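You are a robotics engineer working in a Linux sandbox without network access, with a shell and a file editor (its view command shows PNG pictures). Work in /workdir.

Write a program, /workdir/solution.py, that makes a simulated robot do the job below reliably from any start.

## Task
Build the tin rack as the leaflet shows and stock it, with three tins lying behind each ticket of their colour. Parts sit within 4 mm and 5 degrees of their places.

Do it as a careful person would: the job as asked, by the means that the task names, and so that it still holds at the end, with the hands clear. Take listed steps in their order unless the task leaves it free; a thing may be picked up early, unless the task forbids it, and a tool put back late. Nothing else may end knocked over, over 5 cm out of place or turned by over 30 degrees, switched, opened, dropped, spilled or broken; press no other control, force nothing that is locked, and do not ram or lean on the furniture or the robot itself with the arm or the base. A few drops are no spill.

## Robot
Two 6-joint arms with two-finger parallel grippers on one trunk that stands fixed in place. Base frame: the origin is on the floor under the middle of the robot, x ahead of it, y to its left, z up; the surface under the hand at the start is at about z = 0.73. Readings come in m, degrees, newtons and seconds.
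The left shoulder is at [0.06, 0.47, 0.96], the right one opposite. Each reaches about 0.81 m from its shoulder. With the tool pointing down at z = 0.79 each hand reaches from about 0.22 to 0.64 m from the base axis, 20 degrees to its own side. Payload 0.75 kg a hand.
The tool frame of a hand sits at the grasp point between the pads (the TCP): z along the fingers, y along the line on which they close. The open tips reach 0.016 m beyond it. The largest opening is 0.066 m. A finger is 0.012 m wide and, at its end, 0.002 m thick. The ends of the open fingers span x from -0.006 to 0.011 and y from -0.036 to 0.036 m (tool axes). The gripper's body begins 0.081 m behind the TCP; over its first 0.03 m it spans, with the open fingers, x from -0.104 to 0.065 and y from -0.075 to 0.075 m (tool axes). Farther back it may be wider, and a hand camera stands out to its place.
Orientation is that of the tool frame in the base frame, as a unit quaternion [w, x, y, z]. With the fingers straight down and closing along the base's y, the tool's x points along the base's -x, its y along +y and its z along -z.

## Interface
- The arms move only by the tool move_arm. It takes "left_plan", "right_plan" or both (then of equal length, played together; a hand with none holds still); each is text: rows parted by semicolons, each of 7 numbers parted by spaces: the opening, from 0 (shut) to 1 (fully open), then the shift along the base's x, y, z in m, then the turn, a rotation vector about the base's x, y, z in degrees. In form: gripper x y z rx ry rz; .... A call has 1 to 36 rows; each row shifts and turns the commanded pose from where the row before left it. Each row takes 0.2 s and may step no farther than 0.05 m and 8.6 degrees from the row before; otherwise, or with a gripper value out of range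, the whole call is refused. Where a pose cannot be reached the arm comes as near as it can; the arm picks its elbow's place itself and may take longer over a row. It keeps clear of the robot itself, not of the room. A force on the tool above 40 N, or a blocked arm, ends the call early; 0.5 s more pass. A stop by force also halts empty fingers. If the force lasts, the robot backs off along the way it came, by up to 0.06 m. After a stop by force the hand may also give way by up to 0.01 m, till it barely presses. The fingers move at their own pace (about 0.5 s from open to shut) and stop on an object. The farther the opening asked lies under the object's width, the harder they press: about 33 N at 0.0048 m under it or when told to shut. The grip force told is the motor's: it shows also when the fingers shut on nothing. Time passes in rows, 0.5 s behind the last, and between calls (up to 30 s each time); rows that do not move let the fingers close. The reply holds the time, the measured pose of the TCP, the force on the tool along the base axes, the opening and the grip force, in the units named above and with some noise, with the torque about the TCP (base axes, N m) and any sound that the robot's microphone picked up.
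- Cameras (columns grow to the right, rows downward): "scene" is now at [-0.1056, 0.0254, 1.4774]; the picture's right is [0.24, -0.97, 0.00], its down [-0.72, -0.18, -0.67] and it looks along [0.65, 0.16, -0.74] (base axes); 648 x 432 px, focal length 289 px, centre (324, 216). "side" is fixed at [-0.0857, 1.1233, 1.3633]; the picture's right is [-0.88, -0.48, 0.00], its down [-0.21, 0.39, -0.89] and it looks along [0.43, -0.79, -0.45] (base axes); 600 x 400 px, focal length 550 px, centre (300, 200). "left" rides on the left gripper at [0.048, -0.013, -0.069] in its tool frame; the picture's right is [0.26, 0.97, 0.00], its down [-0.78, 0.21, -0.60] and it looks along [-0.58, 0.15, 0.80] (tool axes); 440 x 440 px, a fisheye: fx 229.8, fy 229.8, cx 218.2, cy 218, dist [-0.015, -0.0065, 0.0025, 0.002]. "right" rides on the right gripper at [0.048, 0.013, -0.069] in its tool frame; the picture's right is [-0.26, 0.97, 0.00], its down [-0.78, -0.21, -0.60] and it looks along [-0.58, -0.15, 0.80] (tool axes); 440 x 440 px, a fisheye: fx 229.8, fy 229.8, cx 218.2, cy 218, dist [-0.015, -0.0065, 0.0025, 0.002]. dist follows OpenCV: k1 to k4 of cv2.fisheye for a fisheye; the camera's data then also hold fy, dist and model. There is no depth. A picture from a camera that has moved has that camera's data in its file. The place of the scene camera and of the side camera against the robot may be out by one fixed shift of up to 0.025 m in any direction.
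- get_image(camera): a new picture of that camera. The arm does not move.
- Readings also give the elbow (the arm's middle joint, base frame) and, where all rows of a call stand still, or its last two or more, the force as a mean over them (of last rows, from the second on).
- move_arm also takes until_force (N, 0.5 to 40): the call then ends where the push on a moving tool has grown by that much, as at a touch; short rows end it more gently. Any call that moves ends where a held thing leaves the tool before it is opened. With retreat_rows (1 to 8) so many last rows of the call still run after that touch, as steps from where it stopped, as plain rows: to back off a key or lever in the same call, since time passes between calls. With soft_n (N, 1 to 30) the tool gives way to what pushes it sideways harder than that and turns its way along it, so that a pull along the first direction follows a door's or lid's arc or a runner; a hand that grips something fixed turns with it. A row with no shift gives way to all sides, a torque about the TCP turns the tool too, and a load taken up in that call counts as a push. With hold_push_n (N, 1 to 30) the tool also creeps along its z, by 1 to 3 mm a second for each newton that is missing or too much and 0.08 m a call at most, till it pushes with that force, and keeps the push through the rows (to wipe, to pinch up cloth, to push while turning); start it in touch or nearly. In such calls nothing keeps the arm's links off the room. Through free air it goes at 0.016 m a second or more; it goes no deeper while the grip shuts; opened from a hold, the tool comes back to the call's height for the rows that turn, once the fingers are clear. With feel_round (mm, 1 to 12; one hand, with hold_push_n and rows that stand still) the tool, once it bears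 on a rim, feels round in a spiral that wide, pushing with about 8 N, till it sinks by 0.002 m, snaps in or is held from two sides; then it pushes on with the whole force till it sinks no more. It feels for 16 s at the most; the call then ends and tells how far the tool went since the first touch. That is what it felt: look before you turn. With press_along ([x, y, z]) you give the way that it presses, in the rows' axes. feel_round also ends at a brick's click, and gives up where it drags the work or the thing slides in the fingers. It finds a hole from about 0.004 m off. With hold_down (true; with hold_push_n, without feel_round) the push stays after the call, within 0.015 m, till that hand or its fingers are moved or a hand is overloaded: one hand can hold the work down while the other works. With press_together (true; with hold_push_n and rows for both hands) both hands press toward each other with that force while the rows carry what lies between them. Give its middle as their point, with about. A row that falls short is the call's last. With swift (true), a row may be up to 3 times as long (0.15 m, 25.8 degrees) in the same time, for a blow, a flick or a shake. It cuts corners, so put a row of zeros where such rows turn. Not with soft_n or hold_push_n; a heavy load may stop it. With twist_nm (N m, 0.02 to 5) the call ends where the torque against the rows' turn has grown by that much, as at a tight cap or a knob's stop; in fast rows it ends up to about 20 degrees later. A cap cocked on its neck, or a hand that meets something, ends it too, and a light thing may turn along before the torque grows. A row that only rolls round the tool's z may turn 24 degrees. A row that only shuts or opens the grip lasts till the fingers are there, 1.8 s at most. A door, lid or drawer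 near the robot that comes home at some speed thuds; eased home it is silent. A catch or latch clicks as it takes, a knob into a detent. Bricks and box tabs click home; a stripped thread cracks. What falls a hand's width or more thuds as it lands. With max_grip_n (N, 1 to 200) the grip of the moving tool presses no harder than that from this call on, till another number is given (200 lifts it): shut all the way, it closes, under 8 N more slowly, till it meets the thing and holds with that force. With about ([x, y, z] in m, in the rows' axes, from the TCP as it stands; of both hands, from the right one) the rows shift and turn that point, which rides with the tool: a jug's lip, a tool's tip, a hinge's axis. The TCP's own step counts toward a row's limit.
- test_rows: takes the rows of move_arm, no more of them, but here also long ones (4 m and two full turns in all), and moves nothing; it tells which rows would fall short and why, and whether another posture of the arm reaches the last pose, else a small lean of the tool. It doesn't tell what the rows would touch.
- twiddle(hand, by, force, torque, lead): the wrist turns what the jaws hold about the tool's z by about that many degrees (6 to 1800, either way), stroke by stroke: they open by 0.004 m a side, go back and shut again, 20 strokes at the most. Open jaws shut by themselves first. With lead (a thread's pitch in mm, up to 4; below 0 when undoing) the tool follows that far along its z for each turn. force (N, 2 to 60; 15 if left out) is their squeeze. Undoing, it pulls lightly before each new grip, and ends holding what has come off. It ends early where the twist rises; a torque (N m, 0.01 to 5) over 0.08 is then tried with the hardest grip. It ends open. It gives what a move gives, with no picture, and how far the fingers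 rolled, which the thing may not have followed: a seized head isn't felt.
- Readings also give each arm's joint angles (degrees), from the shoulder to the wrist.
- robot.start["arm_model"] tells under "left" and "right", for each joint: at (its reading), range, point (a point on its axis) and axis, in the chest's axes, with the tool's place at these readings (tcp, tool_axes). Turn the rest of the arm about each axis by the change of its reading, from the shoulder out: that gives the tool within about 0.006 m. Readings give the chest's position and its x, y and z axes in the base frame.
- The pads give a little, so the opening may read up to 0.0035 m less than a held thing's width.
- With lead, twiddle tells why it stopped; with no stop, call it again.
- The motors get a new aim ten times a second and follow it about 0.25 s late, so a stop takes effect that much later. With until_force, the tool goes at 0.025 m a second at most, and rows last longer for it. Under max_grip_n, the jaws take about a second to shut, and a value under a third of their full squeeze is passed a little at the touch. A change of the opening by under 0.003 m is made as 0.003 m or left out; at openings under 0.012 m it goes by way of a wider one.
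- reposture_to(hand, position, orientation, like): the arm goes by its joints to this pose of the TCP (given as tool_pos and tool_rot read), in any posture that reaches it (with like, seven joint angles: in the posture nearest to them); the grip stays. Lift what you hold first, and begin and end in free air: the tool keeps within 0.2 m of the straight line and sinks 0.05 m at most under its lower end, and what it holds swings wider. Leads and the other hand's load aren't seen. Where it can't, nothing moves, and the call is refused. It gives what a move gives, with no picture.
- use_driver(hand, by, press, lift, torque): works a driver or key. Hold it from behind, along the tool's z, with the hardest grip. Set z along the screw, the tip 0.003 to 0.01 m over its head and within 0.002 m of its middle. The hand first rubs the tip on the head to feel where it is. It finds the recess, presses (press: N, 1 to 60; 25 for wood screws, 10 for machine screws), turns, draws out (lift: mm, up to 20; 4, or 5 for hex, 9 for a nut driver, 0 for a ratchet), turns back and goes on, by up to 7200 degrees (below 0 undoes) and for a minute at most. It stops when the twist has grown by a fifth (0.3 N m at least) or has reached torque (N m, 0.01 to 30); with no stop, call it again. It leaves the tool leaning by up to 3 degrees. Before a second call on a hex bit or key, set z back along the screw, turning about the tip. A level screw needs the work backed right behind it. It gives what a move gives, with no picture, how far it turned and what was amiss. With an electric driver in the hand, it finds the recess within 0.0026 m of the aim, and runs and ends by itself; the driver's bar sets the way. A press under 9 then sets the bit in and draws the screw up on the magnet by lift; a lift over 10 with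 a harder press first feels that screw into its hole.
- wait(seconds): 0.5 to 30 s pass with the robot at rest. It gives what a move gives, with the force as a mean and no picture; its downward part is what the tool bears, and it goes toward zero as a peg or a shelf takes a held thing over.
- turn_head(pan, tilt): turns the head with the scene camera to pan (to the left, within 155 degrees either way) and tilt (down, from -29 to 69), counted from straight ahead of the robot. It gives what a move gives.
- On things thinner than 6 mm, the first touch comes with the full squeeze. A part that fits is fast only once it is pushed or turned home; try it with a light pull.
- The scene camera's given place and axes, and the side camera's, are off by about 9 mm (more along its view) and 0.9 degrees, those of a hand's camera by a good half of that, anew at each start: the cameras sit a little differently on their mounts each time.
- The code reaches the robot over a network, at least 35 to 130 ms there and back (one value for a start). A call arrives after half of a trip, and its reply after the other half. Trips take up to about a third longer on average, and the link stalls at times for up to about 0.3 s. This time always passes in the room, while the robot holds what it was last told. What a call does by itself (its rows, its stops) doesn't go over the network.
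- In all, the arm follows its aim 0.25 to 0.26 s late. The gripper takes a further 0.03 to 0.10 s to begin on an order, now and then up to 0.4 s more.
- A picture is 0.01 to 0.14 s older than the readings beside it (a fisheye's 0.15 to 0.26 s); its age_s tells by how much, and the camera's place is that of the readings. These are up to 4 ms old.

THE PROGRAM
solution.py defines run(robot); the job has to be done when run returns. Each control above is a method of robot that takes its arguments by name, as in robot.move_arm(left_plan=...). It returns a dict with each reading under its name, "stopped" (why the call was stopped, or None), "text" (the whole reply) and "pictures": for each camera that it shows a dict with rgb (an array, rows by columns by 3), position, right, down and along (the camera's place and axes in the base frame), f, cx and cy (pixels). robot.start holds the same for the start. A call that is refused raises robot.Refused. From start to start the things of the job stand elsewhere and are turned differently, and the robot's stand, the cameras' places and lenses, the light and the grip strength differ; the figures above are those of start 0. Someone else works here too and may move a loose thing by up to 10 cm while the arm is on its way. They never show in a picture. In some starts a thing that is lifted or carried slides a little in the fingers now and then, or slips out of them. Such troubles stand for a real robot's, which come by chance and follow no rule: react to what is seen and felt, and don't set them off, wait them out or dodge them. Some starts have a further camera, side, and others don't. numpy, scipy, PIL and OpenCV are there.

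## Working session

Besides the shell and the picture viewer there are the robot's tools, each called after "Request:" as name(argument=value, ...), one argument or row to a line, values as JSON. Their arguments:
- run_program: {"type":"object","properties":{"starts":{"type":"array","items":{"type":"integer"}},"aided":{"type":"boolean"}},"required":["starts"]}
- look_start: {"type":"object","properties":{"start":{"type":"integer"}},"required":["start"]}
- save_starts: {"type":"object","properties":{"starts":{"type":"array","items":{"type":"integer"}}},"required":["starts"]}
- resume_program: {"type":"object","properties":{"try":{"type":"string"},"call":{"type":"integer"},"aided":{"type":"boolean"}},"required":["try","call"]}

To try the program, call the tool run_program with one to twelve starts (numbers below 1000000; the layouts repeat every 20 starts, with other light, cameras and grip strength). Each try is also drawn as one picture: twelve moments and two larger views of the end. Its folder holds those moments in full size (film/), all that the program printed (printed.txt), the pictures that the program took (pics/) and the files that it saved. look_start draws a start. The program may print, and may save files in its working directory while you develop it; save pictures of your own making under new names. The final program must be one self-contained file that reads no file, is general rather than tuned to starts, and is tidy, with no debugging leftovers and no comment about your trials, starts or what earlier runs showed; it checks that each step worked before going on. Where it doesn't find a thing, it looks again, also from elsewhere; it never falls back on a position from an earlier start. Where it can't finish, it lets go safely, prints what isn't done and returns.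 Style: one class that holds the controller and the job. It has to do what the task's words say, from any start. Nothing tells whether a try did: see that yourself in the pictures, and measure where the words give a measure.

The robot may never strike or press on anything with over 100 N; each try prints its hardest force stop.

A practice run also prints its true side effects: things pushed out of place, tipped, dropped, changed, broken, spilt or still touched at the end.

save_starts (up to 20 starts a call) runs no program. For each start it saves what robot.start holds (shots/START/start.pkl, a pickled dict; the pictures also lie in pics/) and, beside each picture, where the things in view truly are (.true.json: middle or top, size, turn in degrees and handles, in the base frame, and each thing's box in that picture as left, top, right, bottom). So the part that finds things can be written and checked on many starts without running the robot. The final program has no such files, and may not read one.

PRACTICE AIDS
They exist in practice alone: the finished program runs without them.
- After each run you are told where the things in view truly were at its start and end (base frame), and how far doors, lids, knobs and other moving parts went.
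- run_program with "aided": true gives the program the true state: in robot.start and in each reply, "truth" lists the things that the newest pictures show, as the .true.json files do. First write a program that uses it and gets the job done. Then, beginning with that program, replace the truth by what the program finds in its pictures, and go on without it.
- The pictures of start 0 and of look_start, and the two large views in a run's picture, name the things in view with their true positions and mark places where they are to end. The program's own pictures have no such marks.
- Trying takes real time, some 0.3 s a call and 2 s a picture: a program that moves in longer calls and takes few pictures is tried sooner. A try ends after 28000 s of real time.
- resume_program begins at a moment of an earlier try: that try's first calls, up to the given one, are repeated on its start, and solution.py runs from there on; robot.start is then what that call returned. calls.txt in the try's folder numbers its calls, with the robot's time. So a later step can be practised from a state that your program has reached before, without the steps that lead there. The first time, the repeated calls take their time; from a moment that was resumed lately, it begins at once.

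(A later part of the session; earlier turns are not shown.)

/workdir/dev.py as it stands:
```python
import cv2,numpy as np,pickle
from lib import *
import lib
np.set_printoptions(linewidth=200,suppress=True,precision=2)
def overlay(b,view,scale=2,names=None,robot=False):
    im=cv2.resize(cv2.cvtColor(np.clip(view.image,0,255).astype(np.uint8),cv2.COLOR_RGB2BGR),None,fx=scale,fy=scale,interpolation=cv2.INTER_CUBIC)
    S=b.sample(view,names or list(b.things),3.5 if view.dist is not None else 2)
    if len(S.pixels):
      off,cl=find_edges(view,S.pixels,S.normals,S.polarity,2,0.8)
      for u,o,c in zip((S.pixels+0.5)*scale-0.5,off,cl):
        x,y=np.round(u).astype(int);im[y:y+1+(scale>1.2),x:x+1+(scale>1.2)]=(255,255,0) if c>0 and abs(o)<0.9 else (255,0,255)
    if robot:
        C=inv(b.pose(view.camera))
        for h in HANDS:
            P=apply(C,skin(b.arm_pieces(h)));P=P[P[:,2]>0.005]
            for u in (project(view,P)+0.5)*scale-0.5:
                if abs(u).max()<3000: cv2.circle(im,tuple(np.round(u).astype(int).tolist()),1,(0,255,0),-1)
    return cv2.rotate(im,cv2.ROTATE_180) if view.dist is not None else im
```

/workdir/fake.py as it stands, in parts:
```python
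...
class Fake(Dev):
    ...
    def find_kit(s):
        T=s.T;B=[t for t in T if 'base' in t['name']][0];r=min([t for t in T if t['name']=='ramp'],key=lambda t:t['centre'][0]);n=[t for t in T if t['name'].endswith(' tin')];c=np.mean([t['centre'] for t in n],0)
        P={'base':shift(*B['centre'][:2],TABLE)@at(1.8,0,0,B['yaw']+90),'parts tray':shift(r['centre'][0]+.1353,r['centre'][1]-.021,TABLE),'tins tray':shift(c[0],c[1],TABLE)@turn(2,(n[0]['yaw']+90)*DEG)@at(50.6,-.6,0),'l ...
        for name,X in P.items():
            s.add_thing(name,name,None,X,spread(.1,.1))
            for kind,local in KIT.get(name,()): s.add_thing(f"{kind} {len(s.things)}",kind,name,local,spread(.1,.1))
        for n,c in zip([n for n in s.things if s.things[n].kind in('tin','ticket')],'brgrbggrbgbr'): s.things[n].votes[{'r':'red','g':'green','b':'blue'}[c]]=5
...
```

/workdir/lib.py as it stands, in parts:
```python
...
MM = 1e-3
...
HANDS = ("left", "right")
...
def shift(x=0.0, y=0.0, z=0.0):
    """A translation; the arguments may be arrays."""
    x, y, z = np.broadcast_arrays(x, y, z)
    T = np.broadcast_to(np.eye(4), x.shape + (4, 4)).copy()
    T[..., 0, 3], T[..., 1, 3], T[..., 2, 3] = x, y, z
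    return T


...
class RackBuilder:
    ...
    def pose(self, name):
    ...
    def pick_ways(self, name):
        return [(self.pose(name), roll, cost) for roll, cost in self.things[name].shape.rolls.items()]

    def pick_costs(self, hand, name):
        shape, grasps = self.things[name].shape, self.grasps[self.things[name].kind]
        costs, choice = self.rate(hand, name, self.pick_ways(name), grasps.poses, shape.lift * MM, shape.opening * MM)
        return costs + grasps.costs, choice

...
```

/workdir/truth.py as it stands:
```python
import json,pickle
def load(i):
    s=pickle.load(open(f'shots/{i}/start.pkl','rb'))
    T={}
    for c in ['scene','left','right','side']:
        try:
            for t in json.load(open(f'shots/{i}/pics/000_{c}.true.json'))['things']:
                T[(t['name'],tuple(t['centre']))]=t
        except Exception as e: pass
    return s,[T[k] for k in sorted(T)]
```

```bash
cd /workdir && cat src/50_look.py; cat t_fake.py; cat lg.sh; ls runs/012_start47 | head -20; grep -n -E "STAND|TAKE|MISSED|PLACE|DONE|FOUND|LOST|CHECK|FAILED" runs/012_start47/dev.txt | cut -c1-200 | head -80
```

```text
    # ------------------------------------------------------------ looking

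    def take_picture(self, camera):
        picture = self.robot.get_image(camera=camera)["pictures"][camera]
        if camera == "scene":
            self.head = camera_pose(picture)
        return make_view(picture, camera + " camera")

    def screens(self, camera):
        """All that can hide something from a camera."""
        own_lens = camera.replace("camera", "lens")
        pieces = self.thing_pieces() + self.arm_pieces("left") + self.arm_pieces("right")
        screens = solids([piece for piece in pieces if piece[0] != own_lens])
        robot = 8 * MM if camera == "scene camera" else 1.5 * MM
        growth = {"finger": robot, "base": -0.4 * MM, "leaflet": 5 * MM}
        screens.growth = np.array([growth.get(name, 0.6 * MM if name in self.things else 3 * robot)
                                   for name in screens.names])
        return screens

    def in_sight(self, eye, name, points, screens):
        """Which points of a thing, given in the base frame, nothing hides from the eye."""
        if not len(points):
            return np.zeros(0, bool)
        low, high = np.minimum(points.min(0), eye), np.maximum(points.max(0), eye)
        near = ((screens.low + NEAR / 2 < high) & (screens.high - NEAR / 2 > low)).all(1) | (screens.names == name)
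        growth = np.where(screens.names == name, -0.4 * MM, screens.growth)
        return ~hidden(eye, points, screens.planes[near], growth[near])

    def sample(self, view, names, step):
        """The things' visible edge points, and how their pixels move with the filter's states."""
        camera, screens = self.pose(view.camera), self.screens(view.camera)
        to_camera, camera_moves = inv(camera), self.sensitivity(view.camera)
        rows = []
        for number, name in enumerate(names):
            T = self.pose(name)
            points, normals, polarity, groups = edge_samples(view, self.things[name].shape, to_camera @ T, step)
            keep = self.in_sight(camera[:3, 3], name, apply(T, points), screens)
            points = apply(T, points[keep])
            local = apply(to_camera, points)
            pixels = project(view, local)
            slope = np.stack([(project(view, local + 1e-5 * axis) - pixels) / 1e-5 for axis in camera[:3, :3]], -1)
            motion = np.concatenate([slope, np.cross(points[:, None], slope)], -1)
            rows.append((pixels, normals[keep], polarity[keep], groups[keep] + 1000 * number,
                         np.linalg.norm(local, axis=1), motion @ (self.sensitivity(name) - camera_moves)))
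        fields = ("pixels", "normals", "polarity", "groups", "distance", "motion")
        return SimpleNamespace(**{field: np.concatenate(column) for field, column in zip(fields, zip(*rows))})

    def fit_roughly(self, view, names, memory):
        """Searches the likely changes of the estimate for the one that lays most edges on the picture's."""
        change = np.zeros(len(self.covariance))
        found = self.sample(view, names, 9)
        if len(found.pixels) < 6:
            return change
        values, vectors = np.linalg.eigh(self.covariance)
        root = vectors * np.sqrt(np.maximum(values, 0))
        moves = (found.motion @ root).reshape(-1, len(change)) / np.sqrt(len(found.pixels))
        power, modes = np.linalg.eigh(moves.T @ moves)
        blur = min(np.sqrt(power.sum()) / 2.2, 9)
        if blur < 0.6:
            return change
        count = min(10, np.sum(power > 0.1))
        basis, best, scatter = root @ modes[:, -count:], np.zeros(count), np.eye(count) * 1.2
        for level in [b for b in (8, 5, 3, 2) if b < 1.3 * blur] + [1.2]:
            pick = self.random.permutation(len(found.pixels))[:300]
            maps, directions = edge_maps(view, level), direction_index(found.normals[pick])
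            slope, origin = (found.motion[pick] @ basis).reshape(-1, count), best
            for _ in range(3 if level == 1.2 else 2):
                tries = best + self.random.standard_normal((1200, count)) @ scatter.T
                pixels = found.pixels[pick] + ((tries - origin) @ slope.T).reshape(len(tries), -1, 2)
                scores = maps[(directions, *pixel_index(view, pixels))].mean(1) - 0.004 * (tries ** 2).sum(1)
                elite = tries[np.argsort(-scores)[:40]]
                best = elite.mean(0)
                scatter = np.linalg.cholesky(1.5 * np.atleast_2d(np.cov(elite.T)) + 1e-3 * np.eye(count))
            change = basis @ best
            self.correct(memory, change)
            if level > 2:
                found = self.sample(view, names, 9)
                if len(found.pixels) < 6:
                    break
        return change

    def fit_finely(self, view, names, memory, change):
        """An iterated Kalman update by the edges found near the expected ones."""
        size = len(change)
        for reaches in (((4, 1.8), (3, 1.3)), ((2, 1.0), (2, 0.8), (2, 0.8))):
            found, origin = self.sample(view, names, 5), change
            if not len(found.pixels):
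                return change, self.covariance, {name: (0, 0.0) for name in names}
            slope = np.einsum("ni,nij->nj", found.normals, found.motion)
            groups, member = np.unique(found.groups, return_inverse=True)
            members = np.equal.outer(np.arange(len(groups)), member).astype(float)
            shared = members @ (0.25 ** 2 + (0.3 * MM * view.focal / found.distance) ** 2) / members.sum(1)
            for reach, width in reaches:
                pixels = found.pixels + found.motion @ (change - origin)
                offsets, clear = find_edges(view, pixels, found.normals, found.polarity, reach, width)
                weights = 3 * clear / (1 + (offsets / (0.7 * width)) ** 2) ** 2
                rows = np.c_[slope, offsets + slope @ change]
                sums = members @ (rows * weights[:, None])
                normal = (rows.T * weights) @ rows - (sums.T / (members @ weights + 1 / shared)) @ sums
                covariance = np.linalg.solve(np.eye(size) + self.covariance @ normal[:-1, :-1], self.covariance)
                change = covariance @ normal[:-1, -1]
            self.correct(memory, change)
        hits, owner = (clear > 0) & (abs(offsets) < 0.9), found.groups // 1000
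        matches = {name: (int(np.sum(owner == k)), hits[owner == k].sum() / max(np.sum(owner == k), 1))
                   for k, name in enumerate(names)}
        return change, (covariance + covariance.T) / 2, matches

    def fit(self, view, names):
        """Corrects the estimate by those things that match the picture; tells each one's match."""
        memory = self.remember()
        change = self.fit_roughly(view, names, memory)
        change, covariance, matches = self.fit_finely(view, names, memory, change)
        good = [name for name in names if matches[name][0] >= 6 and matches[name][1] >= GOOD_MATCH]
        if good and any(matches[name][0] >= 12 for name in names if name not in good):
            change, covariance, _ = self.fit_finely(view, good, memory, change)
        if sum(matches[name][0] for name in good) >= 12:
            self.covariance = covariance
        else:
            self.correct(memory, 0 * change)
        return matches

    def fit_widely(self, view, name, names, plain, gain):
        """Fits things; if less than the plain share matches, tries whether a shift of their bearer gains points."""
        hand, before = self.holder(name), self.snapshot()
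        leeway = (SLIDE, self.pads_on(hand, name)) if hand else (NUDGE, np.eye(4))
        best, kept = self.fit(view, names), self.snapshot()
        for scale in (3, 8, 8):
            count, share = overall(best)
            if count < 12 or share >= plain:
                break
            self.go_back(before)
            self.loosen(name, scale * leeway[0], leeway[1])
            matches = self.fit(view, names)
            new_count, new_share = overall(matches)
            if (new_share >= max(0.5, share + 0.15) and new_count * new_share >= count * share + gain
                    and self.coloured(view, name) > 0.7):
                best, kept = matches, self.snapshot()
        self.go_back(kept)
        return best

    def read_colours(self, view, name):
        """The share of a tin's or ticket's visible label that has each colour."""
        camera = self.pose(view.camera)
        points = apply(self.pose(name), self.things[name].shape.spots)
        index = pixel_index(view, project(view, apply(inv(camera), points)))
        keep = view.usable[index] & self.in_sight(camera[:3, 3], name, points, self.screens(view.camera))
        if keep.sum() < 3:
            return dict.fromkeys(LANES, 0.0)
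        maps = colour_maps(view.image[index][None, keep], TABLE_WOOD)
        return {colour: float(maps[colour].mean()) for colour in LANES}

    def look(self, camera, *single):
        """Takes a picture and corrects the estimate by it; the named things are fitted one by one."""
        view = self.views[camera] = self.take_picture(camera)
        self.study(view, single)
        return view

    def study(self, view, single=()):
        """Fits the base and each tray with what stands on it, the plainest to see first; notes what is amiss."""
        to_camera = inv(self.pose(view.camera))
        families, sizes = {}, {}
        for name, thing in self.things.items():
            root, T = self.frames[name].parent or name, to_camera @ self.pose(name)
            if name in (*single, "leaflet") or root in HANDS or thing.doubtful or self.things[root].doubtful:
                continue
            if view.dist is None or np.linalg.norm(T[:3, 3]) < 0.48:
                size = len(edge_samples(view, thing.shape, T, 9)[0])
                if size:
                    families.setdefault(root, []).append(name)
                    sizes[root] = sizes.get(root, 0) + size * (3 if name == "base" else 1)
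        view.matches = {}
        for root in sorted(families, key=sizes.get, reverse=True):
            matches = self.fit_widely(view, root, families[root], 0.45, 20)
            view.matches.update(matches)
            self.note_misses(root, matches)
        for name in single:
            view.matches.update(self.fit_widely(view, name, [name], 0.75, 5))
        for name, (count, share) in view.matches.items():
            thing = self.things[name]
            if thing.kind in ("tin", "ticket") and count >= 6 and share >= GOOD_MATCH:
                for colour, amount in self.read_colours(view, name).items():
                    thing.votes[colour] += amount

    def note_misses(self, root, matches):
        """Doubts a whole family, or one of its loose members, that fails to show in two pictures running."""
        loose = {name: match for name, match in matches.items() if name not in (root, *self.seated)}
        total, share = overall(matches)
        for name, (count, share) in {**(loose if share > GOOD_MATCH else {}), root: (total / 3, share)}.items():
            thing = self.things[name]
            if count >= 25:
                thing.misses = thing.misses + 1 if share < 0.3 else 0
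                thing.doubtful = thing.misses >= 2

    def search_table(self, view, members, xs, ys, yaws):
        """The place on the table where a group of (shape, pose) shows its colours best, and how well."""
        camera = self.pose(view.camera)
        ground = np.array(cuboid(np.linspace(0.3, 0.7, 20), np.linspace(-0.4, 0.4, 30), [TABLE]))
        red, green, blue = view.image[pixel_index(view, project(view, apply(inv(camera), ground)))].T
        wooden = (red > 1.05 * green) & (green > 1.1 * blue) & (green > 0.68 * red)
        if wooden.sum() < 30:
            return None, 0.0
        maps = colour_maps(view.image, np.median(np.c_[red, green, blue][wooden], 0))
        screens = solids([("", shape, T) for shape, T in members])
        eye = camera[:3, 3] - (np.mean(xs), np.mean(ys), TABLE)
        patches = {}
        for shape, T in members:
            points = apply(T, shape.spots)
            covered = hidden(eye, points, screens.planes, np.full(len(screens.planes), -0.4 * MM))
            for point, colour in zip(points[~covered], np.array(shape.colours)[~covered]):
                patches.setdefault((id(shape), colour), []).append(point)
        places = np.array(cuboid(xs, ys, [TABLE]))
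        best = (None, 0.0)
        for yaw in yaws:
            shares = {}
            for key, points in patches.items():
                turned = apply(turn(2, yaw * DEG), points[::len(points) // 48 + 1])
                index = pixel_index(view, project(view, apply(inv(camera), places[:, None] + turned)))
                shares[key] = (maps[key[1]] * view.usable)[index].mean(1) + 0.1
            bounded = (shares.pop((id(members[0][0]), "not teal"), 1.1) - 0.1) ** 1.5
            weights = [min(len(patches[key]), 48) for key in shares]
            scores = (np.exp(np.average(np.log([*shares.values()]), 0, weights)) - 0.1) * bounded
            if scores.max() > best[1]:
                best = (shift(*places[scores.argmax()]) @ turn(2, yaw * DEG), scores.max())
        return best

    def find_on_table(self, view, name):
        """Searches the table for the base, a tray with what it holds, or the leaflet behind the base."""
        members = [(SHAPES[name], np.eye(4))] + [(SHAPES[kind], T) for kind, T in KIT.get(name, ())]
        xs = np.arange(0.33, 0.72, 0.015)
        if name == "leaflet":
            xs = self.pose("base")[0, 3] + np.arange(0.13, 0.4, 0.015)
        close = np.arange(-0.018, 0.019, 0.004)
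        best = (None, 0.0)
        for ys in np.split(np.arange(-40, 40) * 0.015, 4):
            T, score = self.search_table(view, members, xs, ys, range(-24, 25, 8))
            if score > 0.2:
                yaws = np.arctan2(T[1, 0], T[0, 0]) / DEG + np.arange(-8, 9, 2)
                best = max(best, self.search_table(view, members, T[0, 3] + close, T[1, 3] + close, yaws),
                           key=lambda found: found[1])
        return best

    def tie_to_scene_camera(self, name):
        """Gives a thing found in the scene picture that camera's error, along its line of sight."""
        T, eye = self.pose(name), self.pose("scene camera")[:3, 3]
        ray = T[:3, 3] - eye
        onto_table = np.eye(3) - np.outer(ray / ray[2], (0, 0, 1))
        moves = (adjoint(shift(*-T[:3, 3])) @ self.sensitivity("scene camera"))[:3]
        F, start = np.eye(len(self.covariance)), self.frames[name].index.start
        F[start:start + 3] += T[:3, :3].T @ onto_table @ moves
        self.covariance = F @ self.covariance @ F.T

    def find_kit(self):
        """Finds the base, the trays and the leaflet with the scene camera, turning the head if need be."""
        for head in (None, (0, 50), (20, 45), (-20, 45)):
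            if head:
                self.take_reply(self.robot.turn_head(pan=head[0], tilt=head[1]))
            view = self.take_picture("scene")
            for name in ("base", *KIT, "leaflet"):
                if name in self.things or (name != "base" and "base" not in self.things):
                    continue
                T, score = self.find_on_table(view, name)
                if score > 0.35:
                    self.add_thing(name, name, None, T, spread((5, 5, 0.2), (0.03, 0.03, 1.5)))
                    self.tie_to_scene_camera(name)
                    for kind, local in KIT.get(name, ()):
                        self.add_thing(f"{kind} {len(self.things)}", kind, name, local,
                                       spread((1.0, 0.6, 0.3), (0.3, 0.2, 0.5)))
            if all(name in self.things for name in ("base", *KIT, "leaflet")):
                self.study(view)
                return
        if not all(name in self.things for name in ("base", *KIT)):
            raise RuntimeError("the base or a tray is not to be seen")
from fake import *
for i in map(int,sys.argv[1:]):
    t=time.time();b=Fake(i)
    try: b.work();r='ok'
    except RuntimeError as e: r=str(e)
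    b.leave();L=b.out.getvalue();open('v/fake_%d.txt'%i,'w').write(L)
    print(i,r,'calls',b.robot.n,'looks',b.nlook,'t %.0f'%b.reply['t'],'takes',L.count('TAKE'),'missed',L.count('MISSED'),'places',L.count('PLACE'),'failed',L.count('FAILED'),'cpu %.0f'%(time.time()-t),'elbow',sorted((round(m['path'][:,2].min()/DEG),m['held'] or '') for m in b.moves if m['touching'])[:9:2],'j2 %.0f'%max(m['path'][:,1].max()/DEG for m in b.moves),flush=True)
#!/bin/bash
# lg.sh RUN from to : compact log
awk -v a=$2 -v b=$3 '{n=substr($1,2)+0} n>=a && n<=b' runs/$1/dev.txt | sed -E 's/ +/ /g; s/\[ /[/g; s/ \]/]/g; s/ [0-9.]+s cam/ cam/; s/-0\. /0 /g; s/-0\.\]/0]/g; s/\. / /g; s/\.\]/]/g; s/(tin|partstray|tinstray)[0-9]*:[0-9]+\/[0-9.]+ ([a-z])/\2/g' | cut -c1-${4:-220}
calls.txt
dev.txt
film
film.png
look_101.pkl
look_102.pkl
look_108.pkl
look_109.pkl
look_11.pkl
look_111.pkl
look_115.pkl
look_117.pkl
look_120.pkl
look_121.pkl
look_127.pkl
look_128.pkl
look_13.pkl
look_130.pkl
look_134.pkl
look_138.pkl
22:[23 52] STAND [566.5  -9.6 730. ][-0.   0.  -2.2] -> [-38.  -8.   0.][ 0.  0. -8.] 0s
38:[39 87] TAKE left ramp 2 u25.5 y0.0 z30.6 p-30.0f roll 0
48:[48 108] TAKE right ramp 2 u-13.5 y0.0 z23.6 p30.0f roll 0
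55:[55 120] PLACE right ramp 2 u-13.3 y0.2 z20.5 p29.0f
68:[68 147] DONE ramp 2 [-0. -0. -0.][0. 0. 0.] 60s
70:[68 147] TAKE left ramp 3 u25.5 y0.0 z30.6 p45.0 roll 0
77:[74 156] PLACE left ramp 3 u26.3 y0.0 z29.3 p45.1
91:[89 187] DONE ramp 3 [0. 0. 0.][0. 0. 0.] 40s
93:[89 187] TAKE left ramp 4 u-0.5 y0.0 z25.9 p15.0f roll 5
100:[95 198] PLACE left ramp 4 u1.8 y-0.1 z24.9 p15.2f
113:[109 224] DONE ramp 4 [ 0.  0. -0.][0. 0. 0.] 37s
115:[109 224] TAKE left divider 8 u-5.0 y0.0 z47.7 p15.0 roll 0
122:[115 235] PLACE left divider 8 u-5.4 y0.1 z46.9 p14.6
135:[128 257] DONE divider 8 [0. 0. 0.][0. 0. 0.] 33s
137:[128 257] TAKE left divider 9 u-45.0 y0.0 z39.9 p30.0f roll 5
144:[134 268] PLACE left divider 9 u-44.7 y-0.0 z41.2 p30.3f
158:[149 301] DONE divider 9 [0. 0. 0.][0. 0. 0.] 44s
160:[149 301] TAKE right divider 22 u15.0 y0.0 z51.6 p-0.0f roll 15
167:[155 310] PLACE right divider 22 u14.8 y0.0 z52.2 p0.4f
186:[174 353] DONE divider 22 [0. 0. 0.][0. 0. 0.] 52s
188:[174 353] TAKE left divider 10 u-25.0 y0.0 z43.8 p15.0f roll 20
193:[180 365] MISSED gap 22.1 force 0 
201:[184 403] FOUND divider 10 moved [-1.2  1.2 -0.8][-0.5  0.2 -0.5] at [713.3 293.4 743. ][ -0.5  -0.2 -91.1]
202:[184 403] TAKE left divider 10 u-25.0 y0.0 z43.8 p15.0f roll 20
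207:[190 442] MISSED gap 22.1 force 0 
215:[194 479] FOUND divider 10 moved [ 1.5 -0.2  0.4][-0.2 -0.1 -0.3] at [715.4 293.2 743.1][ -0.5  -0.4 -91.4]
216:[194 479] TAKE left divider 10 u-25.0 y0.0 z43.8 p15.0f roll 20
221:[200 519] MISSED gap 22.1 force 0 
229:[204 556] FOUND divider 10 moved [ 0.1 -0.2  0.6][ 0.1 -0.   0. ] at [716.  293.  743.4][ -0.4  -0.1 -91.3]
230:[204 556] TAKE left divider 10 u-45.0 y0.0 z39.9 p15.0 roll 20
235:[210 594] MISSED gap 22.1 force 0 
243:[214 629] FOUND divider 10 moved [ 1.4 -0.7  0.5][-0.  -0.4 -0.3] at [717.8 292.3 743.7][ -0.2  -0.3 -91.7]
244:[214 629] TAKE left divider 10 u-65.0 y0.0 z35.9 p15.0f roll 20
249:[220 668] MISSED gap 22.1 force 0 
257:[224 706] FOUND divider 10 moved [-0.3 -0.   0. ][-0.1 -0.1 -0.1] at [718.4 292.1 743.4][ -0.3  -0.3 -92. ]
258:[224 706] TAKE left divider 10 u-45.0 y0.0 z39.9 p15.0 roll 20
263:[230 747] MISSED gap 22.1 force 0 
271:[234 784] FOUND divider 10 moved [ 0.7 -0.5  0. ][-0.1 -0.1 -0.1] at [719.6 291.5 743.4][ -0.3  -0.3 -92.1]
272:[234 784] TAKE left divider 10 u-45.0 y0.0 z39.9 p15.0f roll 20
277:[240 823] MISSED gap 22.4 force 0 
285:[244 856] FOUND divider 10 moved [ 3.7 -0.8  1.1][-0.1 -3.  -0.7] at [724.4 290.6 744.1][  2.   -2.6 -92.7]
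286:[244 856] TAKE left divider 10 u-25.0 y0.0 z43.8 p15.0f roll 20
291:[250 893] MISSED gap 22.4 force 0 
299:[254 930] FOUND divider 10 moved [-1.7 -0.1 -0.2][-0.1  0.3  0.1] at [722.9 290.5 743.7][  1.6  -2.2 -92.6]
300:[254 930] NOT DONE divider 10 [139.2 278.6  -1.8][  1.8  -2.  -84.6] 577s
```

```bash
cd /workdir && cat fake.py; sed -n 255,270p src/20_shapes.py; grep -n "def make_grasps" -A22 src/*.py; ./lg.sh 012_start47 174 203 200
```

```text
"""kinematic stand-in for the robot, with perfect sight, to test planning offline"""
from dev import *
from truth import load
import io,sys
class FakeRobot:
    class Refused(Exception): pass
    def __init__(s,i):
        s.start,s.T=load(i);s.cmd={};s.gap={h:0.066 for h in HANDS};s.t=0;s.b=None
    def reply(s):
        r=dict(t=s.t,stopped=None,text='')
        for h in HANDS:
            a=s.b.arms[h];T=s.cmd.setdefault(h,forward(a.shoulder,a.angles));q,reach=inverse(a.shoulder,T)
            if reach>0.6045: print('REACH',h,reach)
            T=forward(a.shoulder,q)
            r[h+'_joint angles']=np.insert(q*a.signs/DEG,2,0);r[h+'_tool_pos']=T[:3,3];r[h+'_tool_rot']=np.roll(Rotation.from_matrix(T[:3,:3]).as_quat(),1)
            r[h+'_finger_gap']=s.gap[h];r[h+'_contact_force']=[0,0,0];r[h+'_finger_force']=0
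        return r
    def reposture_to(s,hand,position,orientation,like):
        T=shift(*position);T[:3,:3]=Rotation.from_quat(np.roll(orientation,-1)).as_matrix();s.cmd[hand]=T;return s.reply()
    def move_arm(s,**kw):
        for h in HANDS:
            for row in kw.get(h+'_plan','').split(';'):
                if not row: continue
                v=np.array(row.split(),float);T=s.cmd[h];N=to_pose(np.r_[0,0,0,v[4:]*DEG])@T;N[:3,3]=T[:3,3]+v[1:4];s.cmd[h]=N;s.t+=0.2
                assert np.linalg.norm(v[1:4])<=0.05 and np.linalg.norm(v[4:])<=8.6 and 0<=v[0]<=1
                w=s.b.width_between(h);s.gap[h]=max(v[0]*0.066,w)
        s.t+=0.6;return s.reply()
class Fake(Dev):
    def __init__(s,i,quiet=True):
        lib.LAG[:,[1,3,4]]=0;lib.LAG[:,2]*=0.01
        r=FakeRobot(i);super().__init__(r);r.b=s;s.T=r.T;s.out=io.StringIO() if quiet else sys.stdout;s.nlook=0
    def mark(s,tag): s.say('MARK',tag)
    def width_between(s,h):
        p=apply(s.pose(h),PAD)
        for n,t in s.things.items():
            if hasattr(t.shape,'width') and clearance(p[None],solids([(n,t.shape,s.pose(n))]))<0.001: return (t.shape.width-1)*MM
        return 0.015*(clearance(p[None],solids([('',SHAPES['base'],s.pose('base'))]))<0.001)
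    def find_kit(s):
        T=s.T;B=[t for t in T if 'base' in t['name']][0];r=min([t for t in T if t['name']=='ramp'],key=lambda t:t['centre'][0]);n=[t for t in T if t['name'].endswith(' tin')];c=np.mean([t['centre'] for t in n],0)
        P={'base':shift(*B['centre'][:2],TABLE)@at(1.8,0,0,B['yaw']+90),'parts tray':shift(r['centre'][0]+.1353,r['centre'][1]-.021,TABLE),'tins tray':shift(c[0],c[1],TABLE)@turn(2,(n[0]['yaw']+90)*DEG)@at(50.6,-.6,0),'leaflet':shift(B['centre'][0]+.17,B['centre'][1]-0.03,TABLE)}
        for name,X in P.items():
            s.add_thing(name,name,None,X,spread(.1,.1))
            for kind,local in KIT.get(name,()): s.add_thing(f"{kind} {len(s.things)}",kind,name,local,spread(.1,.1))
        for n,c in zip([n for n in s.things if s.things[n].kind in('tin','ticket')],'brgrbggrbgbr'): s.things[n].votes[{'r':'red','g':'green','b':'blue'}[c]]=5
    def look(s,camera,*single):
        s.views.setdefault(camera,make_view(s.robot.start['pictures'][camera],camera+' camera'))
        s.nlook+=1;s.views[camera].matches={n:(100,0.9) for n in s.things};return s.views[camera]
    def coloured(s,view,name): return 1.0
    def let_go(s,hand,name,support):
        super().let_go(hand,name,support)
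        if support: s.frames[name].local=s.way[1]
def at(x, y, z, yaw=0):
    return shift(x * MM, y * MM, z * MM) @ turn(2, yaw * DEG)


# What each tray holds, and where.
KIT = {
    "parts tray": [("ramp", at(78 * i - 135.3, 21, TRAY_FLOOR, -90)) for i in range(3)]
    + [("ticket", at(78 * i - 135.3, -119, TRAY_FLOOR)) for i in range(3)]
    + [("divider", at(36 * i + 81.7, 4.4, TRAY_FLOOR + TAB_DEPTH, -90)) for i in range(3)],
    "tins tray": [("tin", at(84 * i - 134.6, 90 * j + 0.6, TRAY_FLOOR + TIN_RADIUS, -90))
                  for i in range(3) for j in (1, 0, -1)]
    + [("header", at(102, 0.6, TRAY_FLOOR + 0.4, -90)), ("divider", at(150.3, 5.4, TRAY_FLOOR + TAB_DEPTH, -90))],
}
src/30_vision.py:188:def make_grasps(shape):
src/30_vision.py-189-    """The ways to hold a part: tool poses in its frame, their costs, and which two fit on it together."""
src/30_vision.py-190-    poses, costs = [], []
src/30_vision.py-191-    for x, z, cost in shape.pads:
src/30_vision.py-192-        lever = x - shape.middle[0] / MM
src/30_vision.py-193-        for yaw, pitch in ((yaw, pitch) for yaw in (0, 180) for pitch in shape.pitches):
src/30_vision.py-194-            poses.append(hand_pose((x * MM, 0, z * MM), yaw, pitch) @ shift(*-PAD))
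src/30_vision.py-195-            costs.append(cost + (lever * shape.weight / 90) ** 2 + (lever / 110) ** 2 + 0.4 * (pitch / 60) ** 2)
src/30_vision.py-196-    body = skin([("", PALM, np.eye(4)), ("", LENS, shift(*LENS_PLACE))])
src/30_vision.py-197-    free = clearance(apply(np.array(poses), body), solids([("", shape, np.eye(4))])) > 8 * MM
src/30_vision.py-198-    poses, costs = np.array(poses)[free], np.array(costs)[free]
src/30_vision.py-199-    balls = np.array([(x, side * (y + shape.width / 2 * (z > -60)), z, r)
src/30_vision.py-200-                      for x, y, z, r in HAND_BALLS for side in (-1, 1)]) * MM
src/30_vision.py-201-    first, second = (apply(T @ poses, balls[:, :3]).reshape(-1, 3) for T in (np.eye(4), shape.turnover))
src/30_vision.py-202-    reach = np.tile(balls[:, 3], len(poses)) + 2 * MM
src/30_vision.py-203-    apart = [(cdist(centres, second) > balls[:, 3:] + reach).reshape(len(balls), len(poses), -1).all((0, 2))
src/30_vision.py-204-             for centres in first.reshape(len(poses), -1, 3)]
src/30_vision.py-205-    return SimpleNamespace(poses=poses, costs=costs, apart=np.array(apart))
src/30_vision.py-206-
src/30_vision.py-207-
src/30_vision.py-208-def rolled(grasps, angle):
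src/30_vision.py-209-    """The grasps with the hand leant sideways about the pads, by degrees."""
src/30_vision.py-210-    pads = shift(*np.moveaxis(apply(grasps, PAD[None])[..., 0, :], -1, 0))
[174 353] look right cam [0.4 -0.2 -0.1][0 0 0] base:33/0.88 divider22:90/0.90 divider 22[0.5 0.2 -0.1][0.3 -0.2 0.2] off [-2.2 -0.1 1.3][0 0.1 -0.3]
[174 353] DONE divider 22 [0 0 0][0 0 0] 52s
[174 353] MARK bring divider 10 to y=40
[174 353] TAKE left divider 10 u-25.0 y0.0 z43.8 p15.0f roll 20
[175 359] l move [704 330 848] err [-1.3 -0.2 -0.6] [0.1 0.5 -0.1] F [-15.8 1.8 1] gap 22.1 
[176 359] look left cam [1.8 -0.2 0.4][-0.1 -0.2 0.3] divider10:118/0.97 
[177 362] l move [712 322 796] err [0.2 -0.4 -0.1] [-0.1 0 -0.1] F [-16.4 2.4 1.9] gap 22.1 
[180 365] l move [704 328 849] err [0.2 -0.8 -0.1] [0 -0.1 0.1] F [17.9 -1.4 -2.3] gap 22.1 
[180 365] MISSED gap 22.1 force 0 
[180 365] MARK search divider 10
[181 370] l move [639 313 915] err [0.4 0.8 0.2] [0.1 0 0] F [12.1 -3.1 -0.4] gap 66.0 
[182 370] look left cam [-0.1 -0.3 1.1][-0.3 0 0.2] base:26/0.81 
[182 370] best fit 37.9 [713.1 292.8 743.1][-0.5 0.4 -90.8]
[183 403] l move [626 245 937] err [-0.6 1.2 -0.7] [0.1 0.1 0.1] F [-12.7 5.9 -2.9] gap 66.0 
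[184 403] look left cam [0 -0.2 -0.2][-0.1 -0.1 0.1] 
[184 403] best fit 31.2 [713.9 293.7 743.4][-0.2 -0.6 -91]
[184 403] FOUND divider 10 moved [-1.2 1.2 -0.8][-0.5 0.2 -0.5] at [713.3 293.4 743][-0.5 -0.2 -91.1]
[184 403] TAKE left divider 10 u-25.0 y0.0 z43.8 p15.0f roll 20
[185 436] l move [703 331 847] err [0.4 0 -0.1] [0.1 0.1 0] F [-16.1 1.8 0.4] gap 22.1 
[186 436] look left cam [-0.9 0 -0.1][0 0.1 -0.1] divider10:114/0.96 divider 10[0 0.5 -0.3][0 0.1 0] 
[187 438] l move [712 325 796] err [-0.1 0.6 1.1] [-0.2 0.1 0.2] F [-14.7 1 2.2] gap 22.1 
[190 442] l move [704 331 848] err [-0.1 -0.3 0.9] [0.1 -0.2 -0.4] F [18.9 -3.1 -2.5] gap 22.1 
[190 442] MISSED gap 22.1 force 0 
[190 442] MARK search divider 10
[191 446] l move [636 313 914] err [-0.6 0.2 -0.2] [0.1 0 0.1] F [12.5 -1.4 -1.4] gap 66.0 
[192 446] look left cam [-0.2 -0.5 0.6][-0.3 0 0.2] base:27/0.78 
[192 446] best fit 38.4 [715.1 293 743.1][-0.6 0.1 -91.3]
[193 479] l move [629 245 936] err [-0.2 0.8 -1.1] [0.1 0.1 -0.3] F [-13.5 6.8 -2.1] gap 66.0 
[194 479] look left cam [-0.1 -0.3 -0.1][-0.1 -0.1 0.1] 
[194 479] best fit 28.5 [715.8 293.4 743.4][-0.3 -0.6 -91.3]
[194 479] FOUND divider 10 moved [1.5 -0.2 0.4][-0.2 -0.1 -0.3] at [715.4 293.2 743.1][-0.5 -0.4 -91.4]
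[194 479] TAKE left divider 10 u-25.0 y0.0 z43.8 p15.0f roll 20
[195 512] l move [704 330 847] err [-1.2 -1.1 0] [-0.2 0.2 0] F [-15 1 -0.2] gap 21.8 
[196 512] look left cam [-0.8 0.1 0][0 0.1 -0.1] divider10:114/0.97 divider 10[0 0.5 -0.3][-0.1 0.1 0.1] 
[197 515] l move [713 325 794] err [-0.8 0.7 -0.9] [0 0.3 0.5] F [-15.9 1.4 2.2] gap 21.8 
[200 519] l move [706 331 847] err [0.5 0 -0.2] [0.1 0 -0.2] F [18.1 -1.2 -2.1] gap 22.1 
[200 519] MISSED gap 22.1 force 0 
[200 519] MARK search divider 10
[201 523] l move [639 313 914] err [-0.4 0.6 0] [0.1 0 0.1] F [11.4 -2.5 -1.3] gap 66.0 
[202 523] look left cam [-0.2 -0.5 0.7][-0.3 0 0.1] base:27/0.85 
[202 523] best fit 38.0 [715.9 292.5 743.4][-0.4 0.4 -91.2]
[203 556] l move [630 244 938] err [0.1 0.6 0.2] [-0.1 -0.1 0.1] F [-4.7 2.6 0.9] gap 66.0 
```

View /workdir/runs/012_start47/film.png

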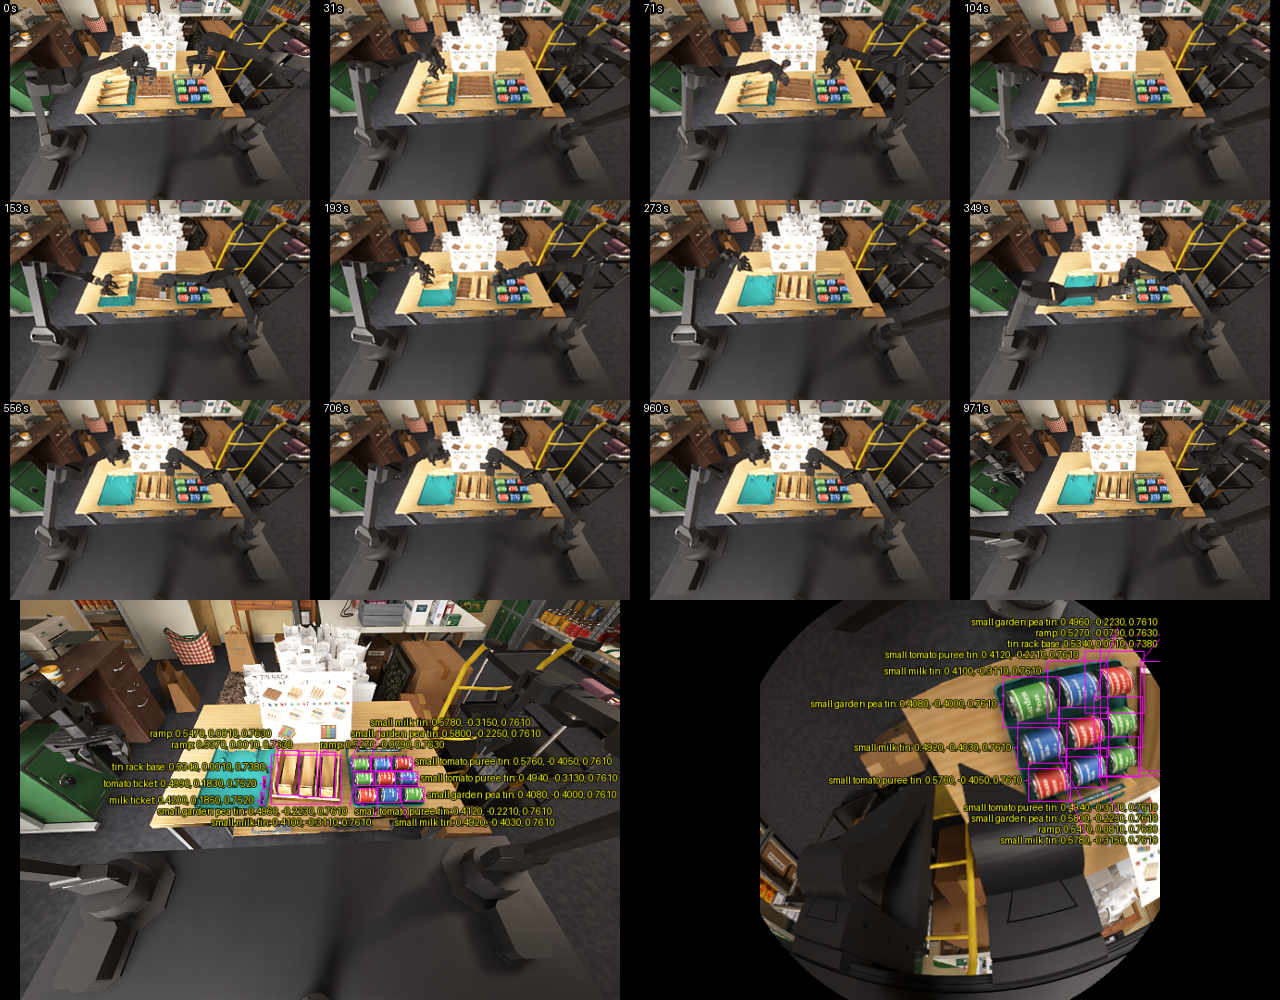

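```bash
cd /workdir && export OMP_NUM_THREADS=1 OPENBLAS_NUM_THREADS=1 && cat > t_far.py <<'E'
from fake import *
for i in range(20):
    b=Fake(i);b.find_kit();o=[]
    for tray,name in (('parts tray','divider 10'),('tins tray','divider 22')):
        T=b.frames[tray].local
        s='%s x=%.0f y=%.0f:'%(name,*(b.pose(name)[:2,3]*1e3))
        for dx in (0,-20,-35):
            b.frames[tray].local=shift(dx*MM)@T
            r=[b.pick_costs(h,name) for h in HANDS];c=np.array([x[0] for x in r]);h,k=np.unravel_index(c.argmin(),c.shape)
            s+=' %.1f/%d'%(c.min(),b.pick_ways(name)[r[h][1][k]][1])
        b.frames[tray].local=T;o.append(s)
    print(i,*o,sep=' | ',flush=True)
E
python t_far.py; grep -h -A7 "TAKE.*roll -\?\(10\|15\|20\)$" runs/01[12]_*/dev.txt | grep -E "TAKE.*(divider|header)|took|MISSED" | grep -A1 -E "TAKE.*roll -?(10|15|20)$" | grep -v "^--" | paste - - | cut -c1-170 | sort -k8 | head -60
```

```text
0 | divider 10 x=649 y=400: 0.4/0 0.0/0 0.0/0 | divider 22 x=638 y=-213: 0.2/0 0.1/0 0.0/0
1 | divider 10 x=599 y=350: 0.0/0 0.0/0 0.0/0 | divider 22 x=587 y=-294: 0.0/0 0.0/0 0.0/0
2 | divider 10 x=649 y=450: 0.4/0 0.0/0 0.0/0 | divider 22 x=639 y=-163: 0.4/0 0.2/0 0.1/0
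3 | divider 10 x=599 y=350: 0.0/0 0.0/0 0.0/0 | divider 22 x=586 y=-257: 0.0/0 0.0/0 0.0/0
4 | divider 10 x=649 y=350: 0.6/0 0.0/0 0.0/0 | divider 22 x=627 y=-252: 0.1/0 0.0/0 0.0/0
5 | divider 10 x=599 y=350: 0.0/0 0.0/0 0.0/0 | divider 22 x=588 y=-295: 0.0/0 0.0/0 0.0/0
6 | divider 10 x=599 y=250: 0.0/0 0.0/0 0.0/0 | divider 22 x=591 y=-366: 0.0/0 0.0/0 0.0/0
7 | divider 10 x=699 y=300: 7.2/15 4.7/10 2.7/5 | divider 22 x=691 y=-310: 5.6/10 2.5/5 0.6/0
8 | divider 10 x=599 y=350: 0.0/0 0.0/0 0.0/0 | divider 22 x=588 y=-259: 0.0/0 0.0/0 0.0/0
9 | divider 10 x=649 y=400: 0.4/0 0.0/0 0.0/0 | divider 22 x=629 y=-223: 0.1/0 0.0/0 0.0/0
10 | divider 10 x=599 y=350: 0.0/0 0.0/0 0.0/0 | divider 22 x=578 y=-272: 0.0/0 0.0/0 0.0/0
11 | divider 10 x=649 y=450: 0.4/0 0.0/0 0.0/0 | divider 22 x=628 y=-174: 0.2/0 0.1/0 0.0/0
12 | divider 10 x=649 y=450: 0.4/0 0.0/0 0.0/0 | divider 22 x=636 y=-152: 1.7/0 0.3/0 0.1/0
13 | divider 10 x=599 y=350: 0.0/0 0.0/0 0.0/0 | divider 22 x=588 y=-294: 0.0/0 0.0/0 0.0/0
14 | divider 10 x=599 y=350: 0.0/0 0.0/0 0.0/0 | divider 22 x=587 y=-260: 0.0/0 0.0/0 0.0/0
15 | divider 10 x=649 y=350: 0.6/0 0.0/0 0.0/0 | divider 22 x=630 y=-273: 0.1/0 0.0/0 0.0/0
16 | divider 10 x=649 y=400: 0.4/0 0.0/0 0.0/0 | divider 22 x=645 y=-210: 0.6/0 0.1/0 0.1/0
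17 | divider 10 x=599 y=350: 0.0/0 0.0/0 0.0/0 | divider 22 x=586 y=-287: 0.0/0 0.0/0 0.0/0
18 | divider 10 x=599 y=350: 0.0/0 0.0/0 0.0/0 | divider 22 x=594 y=-275: 0.0/0 0.0/0 0.0/0
19 | divider 10 x=599 y=350: 0.0/0 0.0/0 0.0/0 | divider 22 x=580 y=-268: 0.0/0 0.0/0 0.0/0
[214 629] TAKE left divider 10 u-65.0 y0.0 z35.9 p15.0f roll 20	[220 668] MISSED gap 22.1 force 0 
[204 556] TAKE left divider 10 u-45.0 y0.0 z39.9 p15.0 roll 20	[210 594] MISSED gap 22.1 force 0 
[224 706] TAKE left divider 10 u-45.0 y0.0 z39.9 p15.0 roll 20	[230 747] MISSED gap 22.1 force 0 
[234 784] TAKE left divider 10 u-45.0 y0.0 z39.9 p15.0f roll 20	[240 823] MISSED gap 22.4 force 0 
[174 353] TAKE left divider 10 u-25.0 y0.0 z43.8 p15.0f roll 20	[180 365] MISSED gap 22.1 force 0 
[184 403] TAKE left divider 10 u-25.0 y0.0 z43.8 p15.0f roll 20	[190 442] MISSED gap 22.1 force 0 
[194 479] TAKE left divider 10 u-25.0 y0.0 z43.8 p15.0f roll 20	[200 519] MISSED gap 22.1 force 0 
[244 856] TAKE left divider 10 u-25.0 y0.0 z43.8 p15.0f roll 20	[250 893] MISSED gap 22.4 force 0 
[149 301] TAKE right divider 22 u15.0 y0.0 z51.6 p-0.0f roll 15	[153 308] took gap 7.8 force 33 u14.7 y-0.0 z51.9 p0.2f
```

```bash
cd /workdir && ./lg.sh 012_start55 246 262 210; echo; ./lg.sh 012_start42 233 246 210; echo; ./lg.sh 012_start57 90 102 210; echo; ./lg.sh 012_start42 344 348 210;  ./lg.sh 012_start49 278 281 210; grep -n "def approach" -A6 src/*.py
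```

```text
[246 504] look right cam [0.1 0.2 0.6][0 0.1 -0.1] base:143/0.96 ticket7:20/0.95 ticket 7[0.6 0 0.5][0 0.2 0] off [-1 0 23.2][0.3 0.1 0.1]
[247 504] look left cam [0.1 -0.1 -0.2][0 0 0] base:84/0.87 ticket7:22/0.82 ticket 7[-0.1 0 0.2][0 -0.1 0] off [-1 0.1 23.2][0.3 0.1 0]
[248 507] l touch [406 43 826] err [1.1 -1.6 1.4] [-0.5 -0.3 0] F [0.4 -0.5 1.3] gap 0.8 off [-0.7 0.4 8.4][0.1 0.3 0]
[249 509] l touch [406 42 819] err [1.9 -2.1 8.3] [-0.6 -0.6 -0.1] F [-2 2.4 10.7] gap 0.8 off [0.2 0.1 1.2][0 0 -0.1]
[250 510] l touch [406 42 819] err [-0.1 0 0.3] [0 0.1 0.1] F [1.1 -1.5 0.8] gap 0.8 
[252 513] l move [406 43 873] err [-0.7 1 -0.9] [0.2 0.2 0.1] F [0 -0.1 -3.8] gap 10.7 
[253 513] look right cam [0 0 0.1][0 0 0] base:142/0.94 ticket7:13/0.77 ticket 7[-0.3 -0.4 -0.8][0.1 0.3 -0.1] base[-0.1 0.1 0][0 0 0] off [-0.2 0.4 0.4][0.3 -0.1 -0.2]
[254 513] look left cam [0.1 -0.3 0.3][0 0 0] base:101/0.76 ticket7:22/0.68 ticket 7[0.4 -4.5 2.2][1.4 0.1 0] off [-4.7 0 2.6][0.4 -1.5 -0.2]
[254 513] TAKE left ticket 7 u0.0 y0.0 z30.0 p0.0 roll 0
[255 516] l move [400 42 876] err [0.2 0.5 0.6] [0.2 0 -0.2] F [8.9 -11.1 -1.1] gap 17.8 
[256 516] look left cam [0.1 0 0.1][0.1 0 0.1] base:100/0.72 ticket7:19/0.79 ticket 7[-5.2 1.2 -0.1][0.2 0 0.9] 
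[257 519] l move [402 47 821] err [-0.2 -0.6 0.2] [0 -0.1 -0.2] F [0.5 -1.3 2.4] gap 17.8 
[258 520] took gap 0.8 force 34 u-0.6 y0.0 z29.9 p0.1
[259 522] l touch [404 48 853] err [0 0.4 -2.2] [0.3 0.1 -0.2] F [-0.1 -0.3 -4.2] gap 0.8 
[260 522] look left cam [0 0.1 0.2][0 0 0] base:94/0.83 ticket7:20/0.80 ticket 7[2.2 -0.5 -0.4][-0.6 -0.3 0.2] 
[260 522] PLACE left ticket 7 u-2.7 y0.2 z30.3 p-0.3
[261 524] l move [406 45 860] err [-0.8 0.2 -1.9] [0.2 -0.2 -0.1] F [-7.6 10.6 -0.4] gap 0.8 off [-0.7 0.3 42.1][0.2 -0.2 -0.1]
[262 524] look left cam [0 -0.1 0][0 0 0] base:97/0.79 ticket7:22/0.64 ticket 7[-0.6 -0.1 -0.4][-0.1 0.7 0] off [-0.9 0.8 41.6][0.9 -0.1 -0.2]

[233 450] look left cam [0.1 -0.2 -0.1][0.1 0 0] base:37/0.89 header21:70/0.80 header 21[-0.1 0 0.1][0.1 -0.1 0] off [-0.4 -1.3 45.4][-0.2 -0.2 -0.1]
[234 453] l touch [612 183 869] err [-0.3 -1.4 -0.1] [-0.2 -0.1 -0.3] F [0.1 0 2.6] gap 4.8 off [-2.5 -0.1 28.4][0.2 0.5 -0.3]
[235 455] l touch [612 184 851] err [0 -1.2 -0.6] [-0.2 -0.1 -0.1] F [-8.1 3.2 0.1] gap 4.8 off [-2.3 0.1 10.4][0.2 0.6 -0.1]
[236 457] l touch [613 184 839] err [1.4 -1.4 5.9] [-0.6 -0.5 -0.1] F [-7.8 2.7 5.3] gap 4.8 off [-0.7 -0.4 -0.9][-0.2 0.2 -0.1]
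[237 458] l touch [613 183 839] err [-0.7 -0.3 0.2] [0.1 0.2 -0.1] F [-5.3 0.8 0] gap 4.8 
[239 461] l move [613 196 891] err [0 -0.1 0.1] [0 0.1 0.1] F [1.6 -0.7 -4.7] gap 14.8 
[240 461] look right cam [0.1 0 0.1][0 0 0] base:35/0.69 header21:189/0.90 header 21[0.3 -1.1 0.4][-0.5 0.1 0] base[-0.4 0.3 0][0 0 -0.1] off [-1.8 -0.7 -0.5][-0.1 0.7 -0.2]
[241 461] look left cam [0 -0.1 0.1][0 0 -0.1] base:41/0.93 header21:51/0.90 header 21[-0.3 -1.9 -0.6][-1.1 0.1 -0.2] base[0.1 -0.1 0][0 0 0.1] off [-3.8 -0.4 -1.1][0 1.8 -0.3]
[241 461] TAKE left header 21 u-20.0 y0.0 z38.5 p30.0f roll 0
[242 463] l move [610 196 891] err [-0.6 -0.9 -1] [-0.1 0.1 0.1] F [-14.4 3.8 -0.6] gap 22.0 
[243 463] look left cam [0.1 0 -0.3][0 0 0.1] base:47/0.89 header21:55/0.87 header 21[-0.7 -0.2 -0.2][-0.3 0 0] 
[244 466] l move [611 186 841] err [0.3 0.4 0.8] [0.1 -0.1 -0.1] F [1.1 0.3 2.5] gap 22.0 
[245 467] took gap 4.8 force 33 u-20.3 y0.0 z38.8 p30.2f
[246 468] l touch [612 187 885] err [0 1.5 -0.8] [0.2 0.1 0.2] F [2.6 -0.8 -4.7] gap 4.8 

[90 203] l move [498 33 791] err [-1.5 0.6 -2.2] [0 0.3 0] F [-7.1 7.1 0.5] gap 50.2 off [-1.6 0.6 19.9][0 0.3 0]
[91 203] look right cam [-0.1 0.1 0.1][-0.1 0.1 -0.1] base:212/0.90 ramp4:100/0.88 ramp 4[0.3 0.1 -1][0.1 -0.2 0] off [-1.3 0.6 18.8][0.2 0.1 0]
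[92 203] look left cam [0.1 -0.1 -0.1][0.1 0 0] base:25/0.88 ramp4:68/0.93 ramp 4[-0.2 0 0.8][0.1 0.1 0] off [-1.4 0.6 19.5][0.3 0.2 0]
[93 206] l touch [499 33 779] err [0.7 -1.6 1.9] [-0.2 -0.3 0.1] F [0.4 -0.8 0.9] gap 50.2 off [-1.4 0.4 7][0.3 0.3 0.2]
[94 207] l touch [499 31 772] err [1.3 -2.8 7.6] [-0.5 -0.5 -0.1] F [5.9 -6.1 6.9] gap 50.0 off [-0.9 -0.9 0.7][0 0.1 -0.1]
[95 209] l touch [499 31 773] err [-0.2 0 0.3] [0.1 0.1 0] F [0.9 -0.3 -0.9] gap 50.0 
[97 212] l move [493 31 825] err [0.3 1.4 -1.3] [0.3 0.3 0.2] F [2.2 -2.3 -4.4] gap 59.0 
[98 212] look right cam [0 0 -0.1][0 0 0] base:199/0.91 ramp4:77/0.75 ramp 4[-2.5 -0.4 1][0.7 -0.8 -0.8] base[-0.1 -0.1 0][0 0 0.1] off [-3.4 -1.2 1.7][0.7 -0.7 -0.9]
[99 212] look left cam [-0.1 -0.4 -0.2][0.1 -0.1 0] base:108/0.94 ramp4:83/0.80 ramp 4[-0.1 0.7 -0.4][-0.3 0.3 0.6] base[0 0 0][0 0 0] off [-3.5 -0.5 1.4][0.4 -0.4 -0.3]
[99 212] DONE ramp 4 [0 0 0][0 0 0] 38s
[99 212] MARK bring divider 22 to y=-121
[99 212] TAKE right divider 22 u15.0 y0.0 z51.6 p15.0 roll 0
[100 218] r move [581 -295 859] err [-0.9 0.4 -1.4] [0 0.3 0] F [-13.8 -4.6 0.1] gap 22.0 
[101 218] look right cam [-0.4 0.1 -0.8][-0.1 0.3 0.1] divider22:46/1.00 divider 22[-0.1 -0.5 0.1][-0.1 0 0] 
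[102 221] r move [581 -302 805] err [-0.2 0.2 -1.4] [0.1 0.3 0.3] F [0.3 0.9 2.1] gap 22.0 

[344 632] took gap 53.2 force 33 u1.7 y0.0 z-1.6 p15.4
[346 634] l touch [442 -75 799] err [0.7 -1.1 -0.1] [0.1 0 -0.1] F [5.9 -8.8 -1.9] gap 53.2 FAILED 
[347 634] look left cam [0 0.1 -0.3][0.1 0 0] tin15:225/0.75 tin 15[0.8 0 0.4][-1.7 -0.7 -0.4] 
[347 634] PLACE left tin 15 u0.8 y0.1 z-2.0 p14.7
[348 638] l move [469 147 872] err [0 0 -1.2] [0.4 0.1 -0.1] F [9.7 -7.2 -2.9] gap 53.2 off [0.1 0 74.8][0.4 0.1 -0.1]
[279 577] l touch [343 -112 795] err [-0.1 -0.1 -3.2] [-0.2 0 0] F [7 -13.3 -3] gap 53.2 FAILED 
[280 577] look left cam [-0.3 -0.1 1.1][0.1 -0.1 0] base:48/0.83 tin 12[-0.3 0.1 0][-0.3 0 0] 
[280 577] PLACE left tin 12 u0.2 y-0.1 z-1.8 p15.1f
[281 582] l move [480 176 873] err [1.2 0.3 0.1] [0.1 -0.3 -0.1] F [9.8 -5.8 -3.3] gap 53.2 off [1 -0.1 75.8][0 -0.2 -0.1]
src/30_vision.py:218:def approach(tool):
src/30_vision.py-219-    """Where the hand waits before it takes hold, and where it goes after letting go."""
src/30_vision.py-220-    return raised(tool, 0.03) @ shift(z=-0.025)
```

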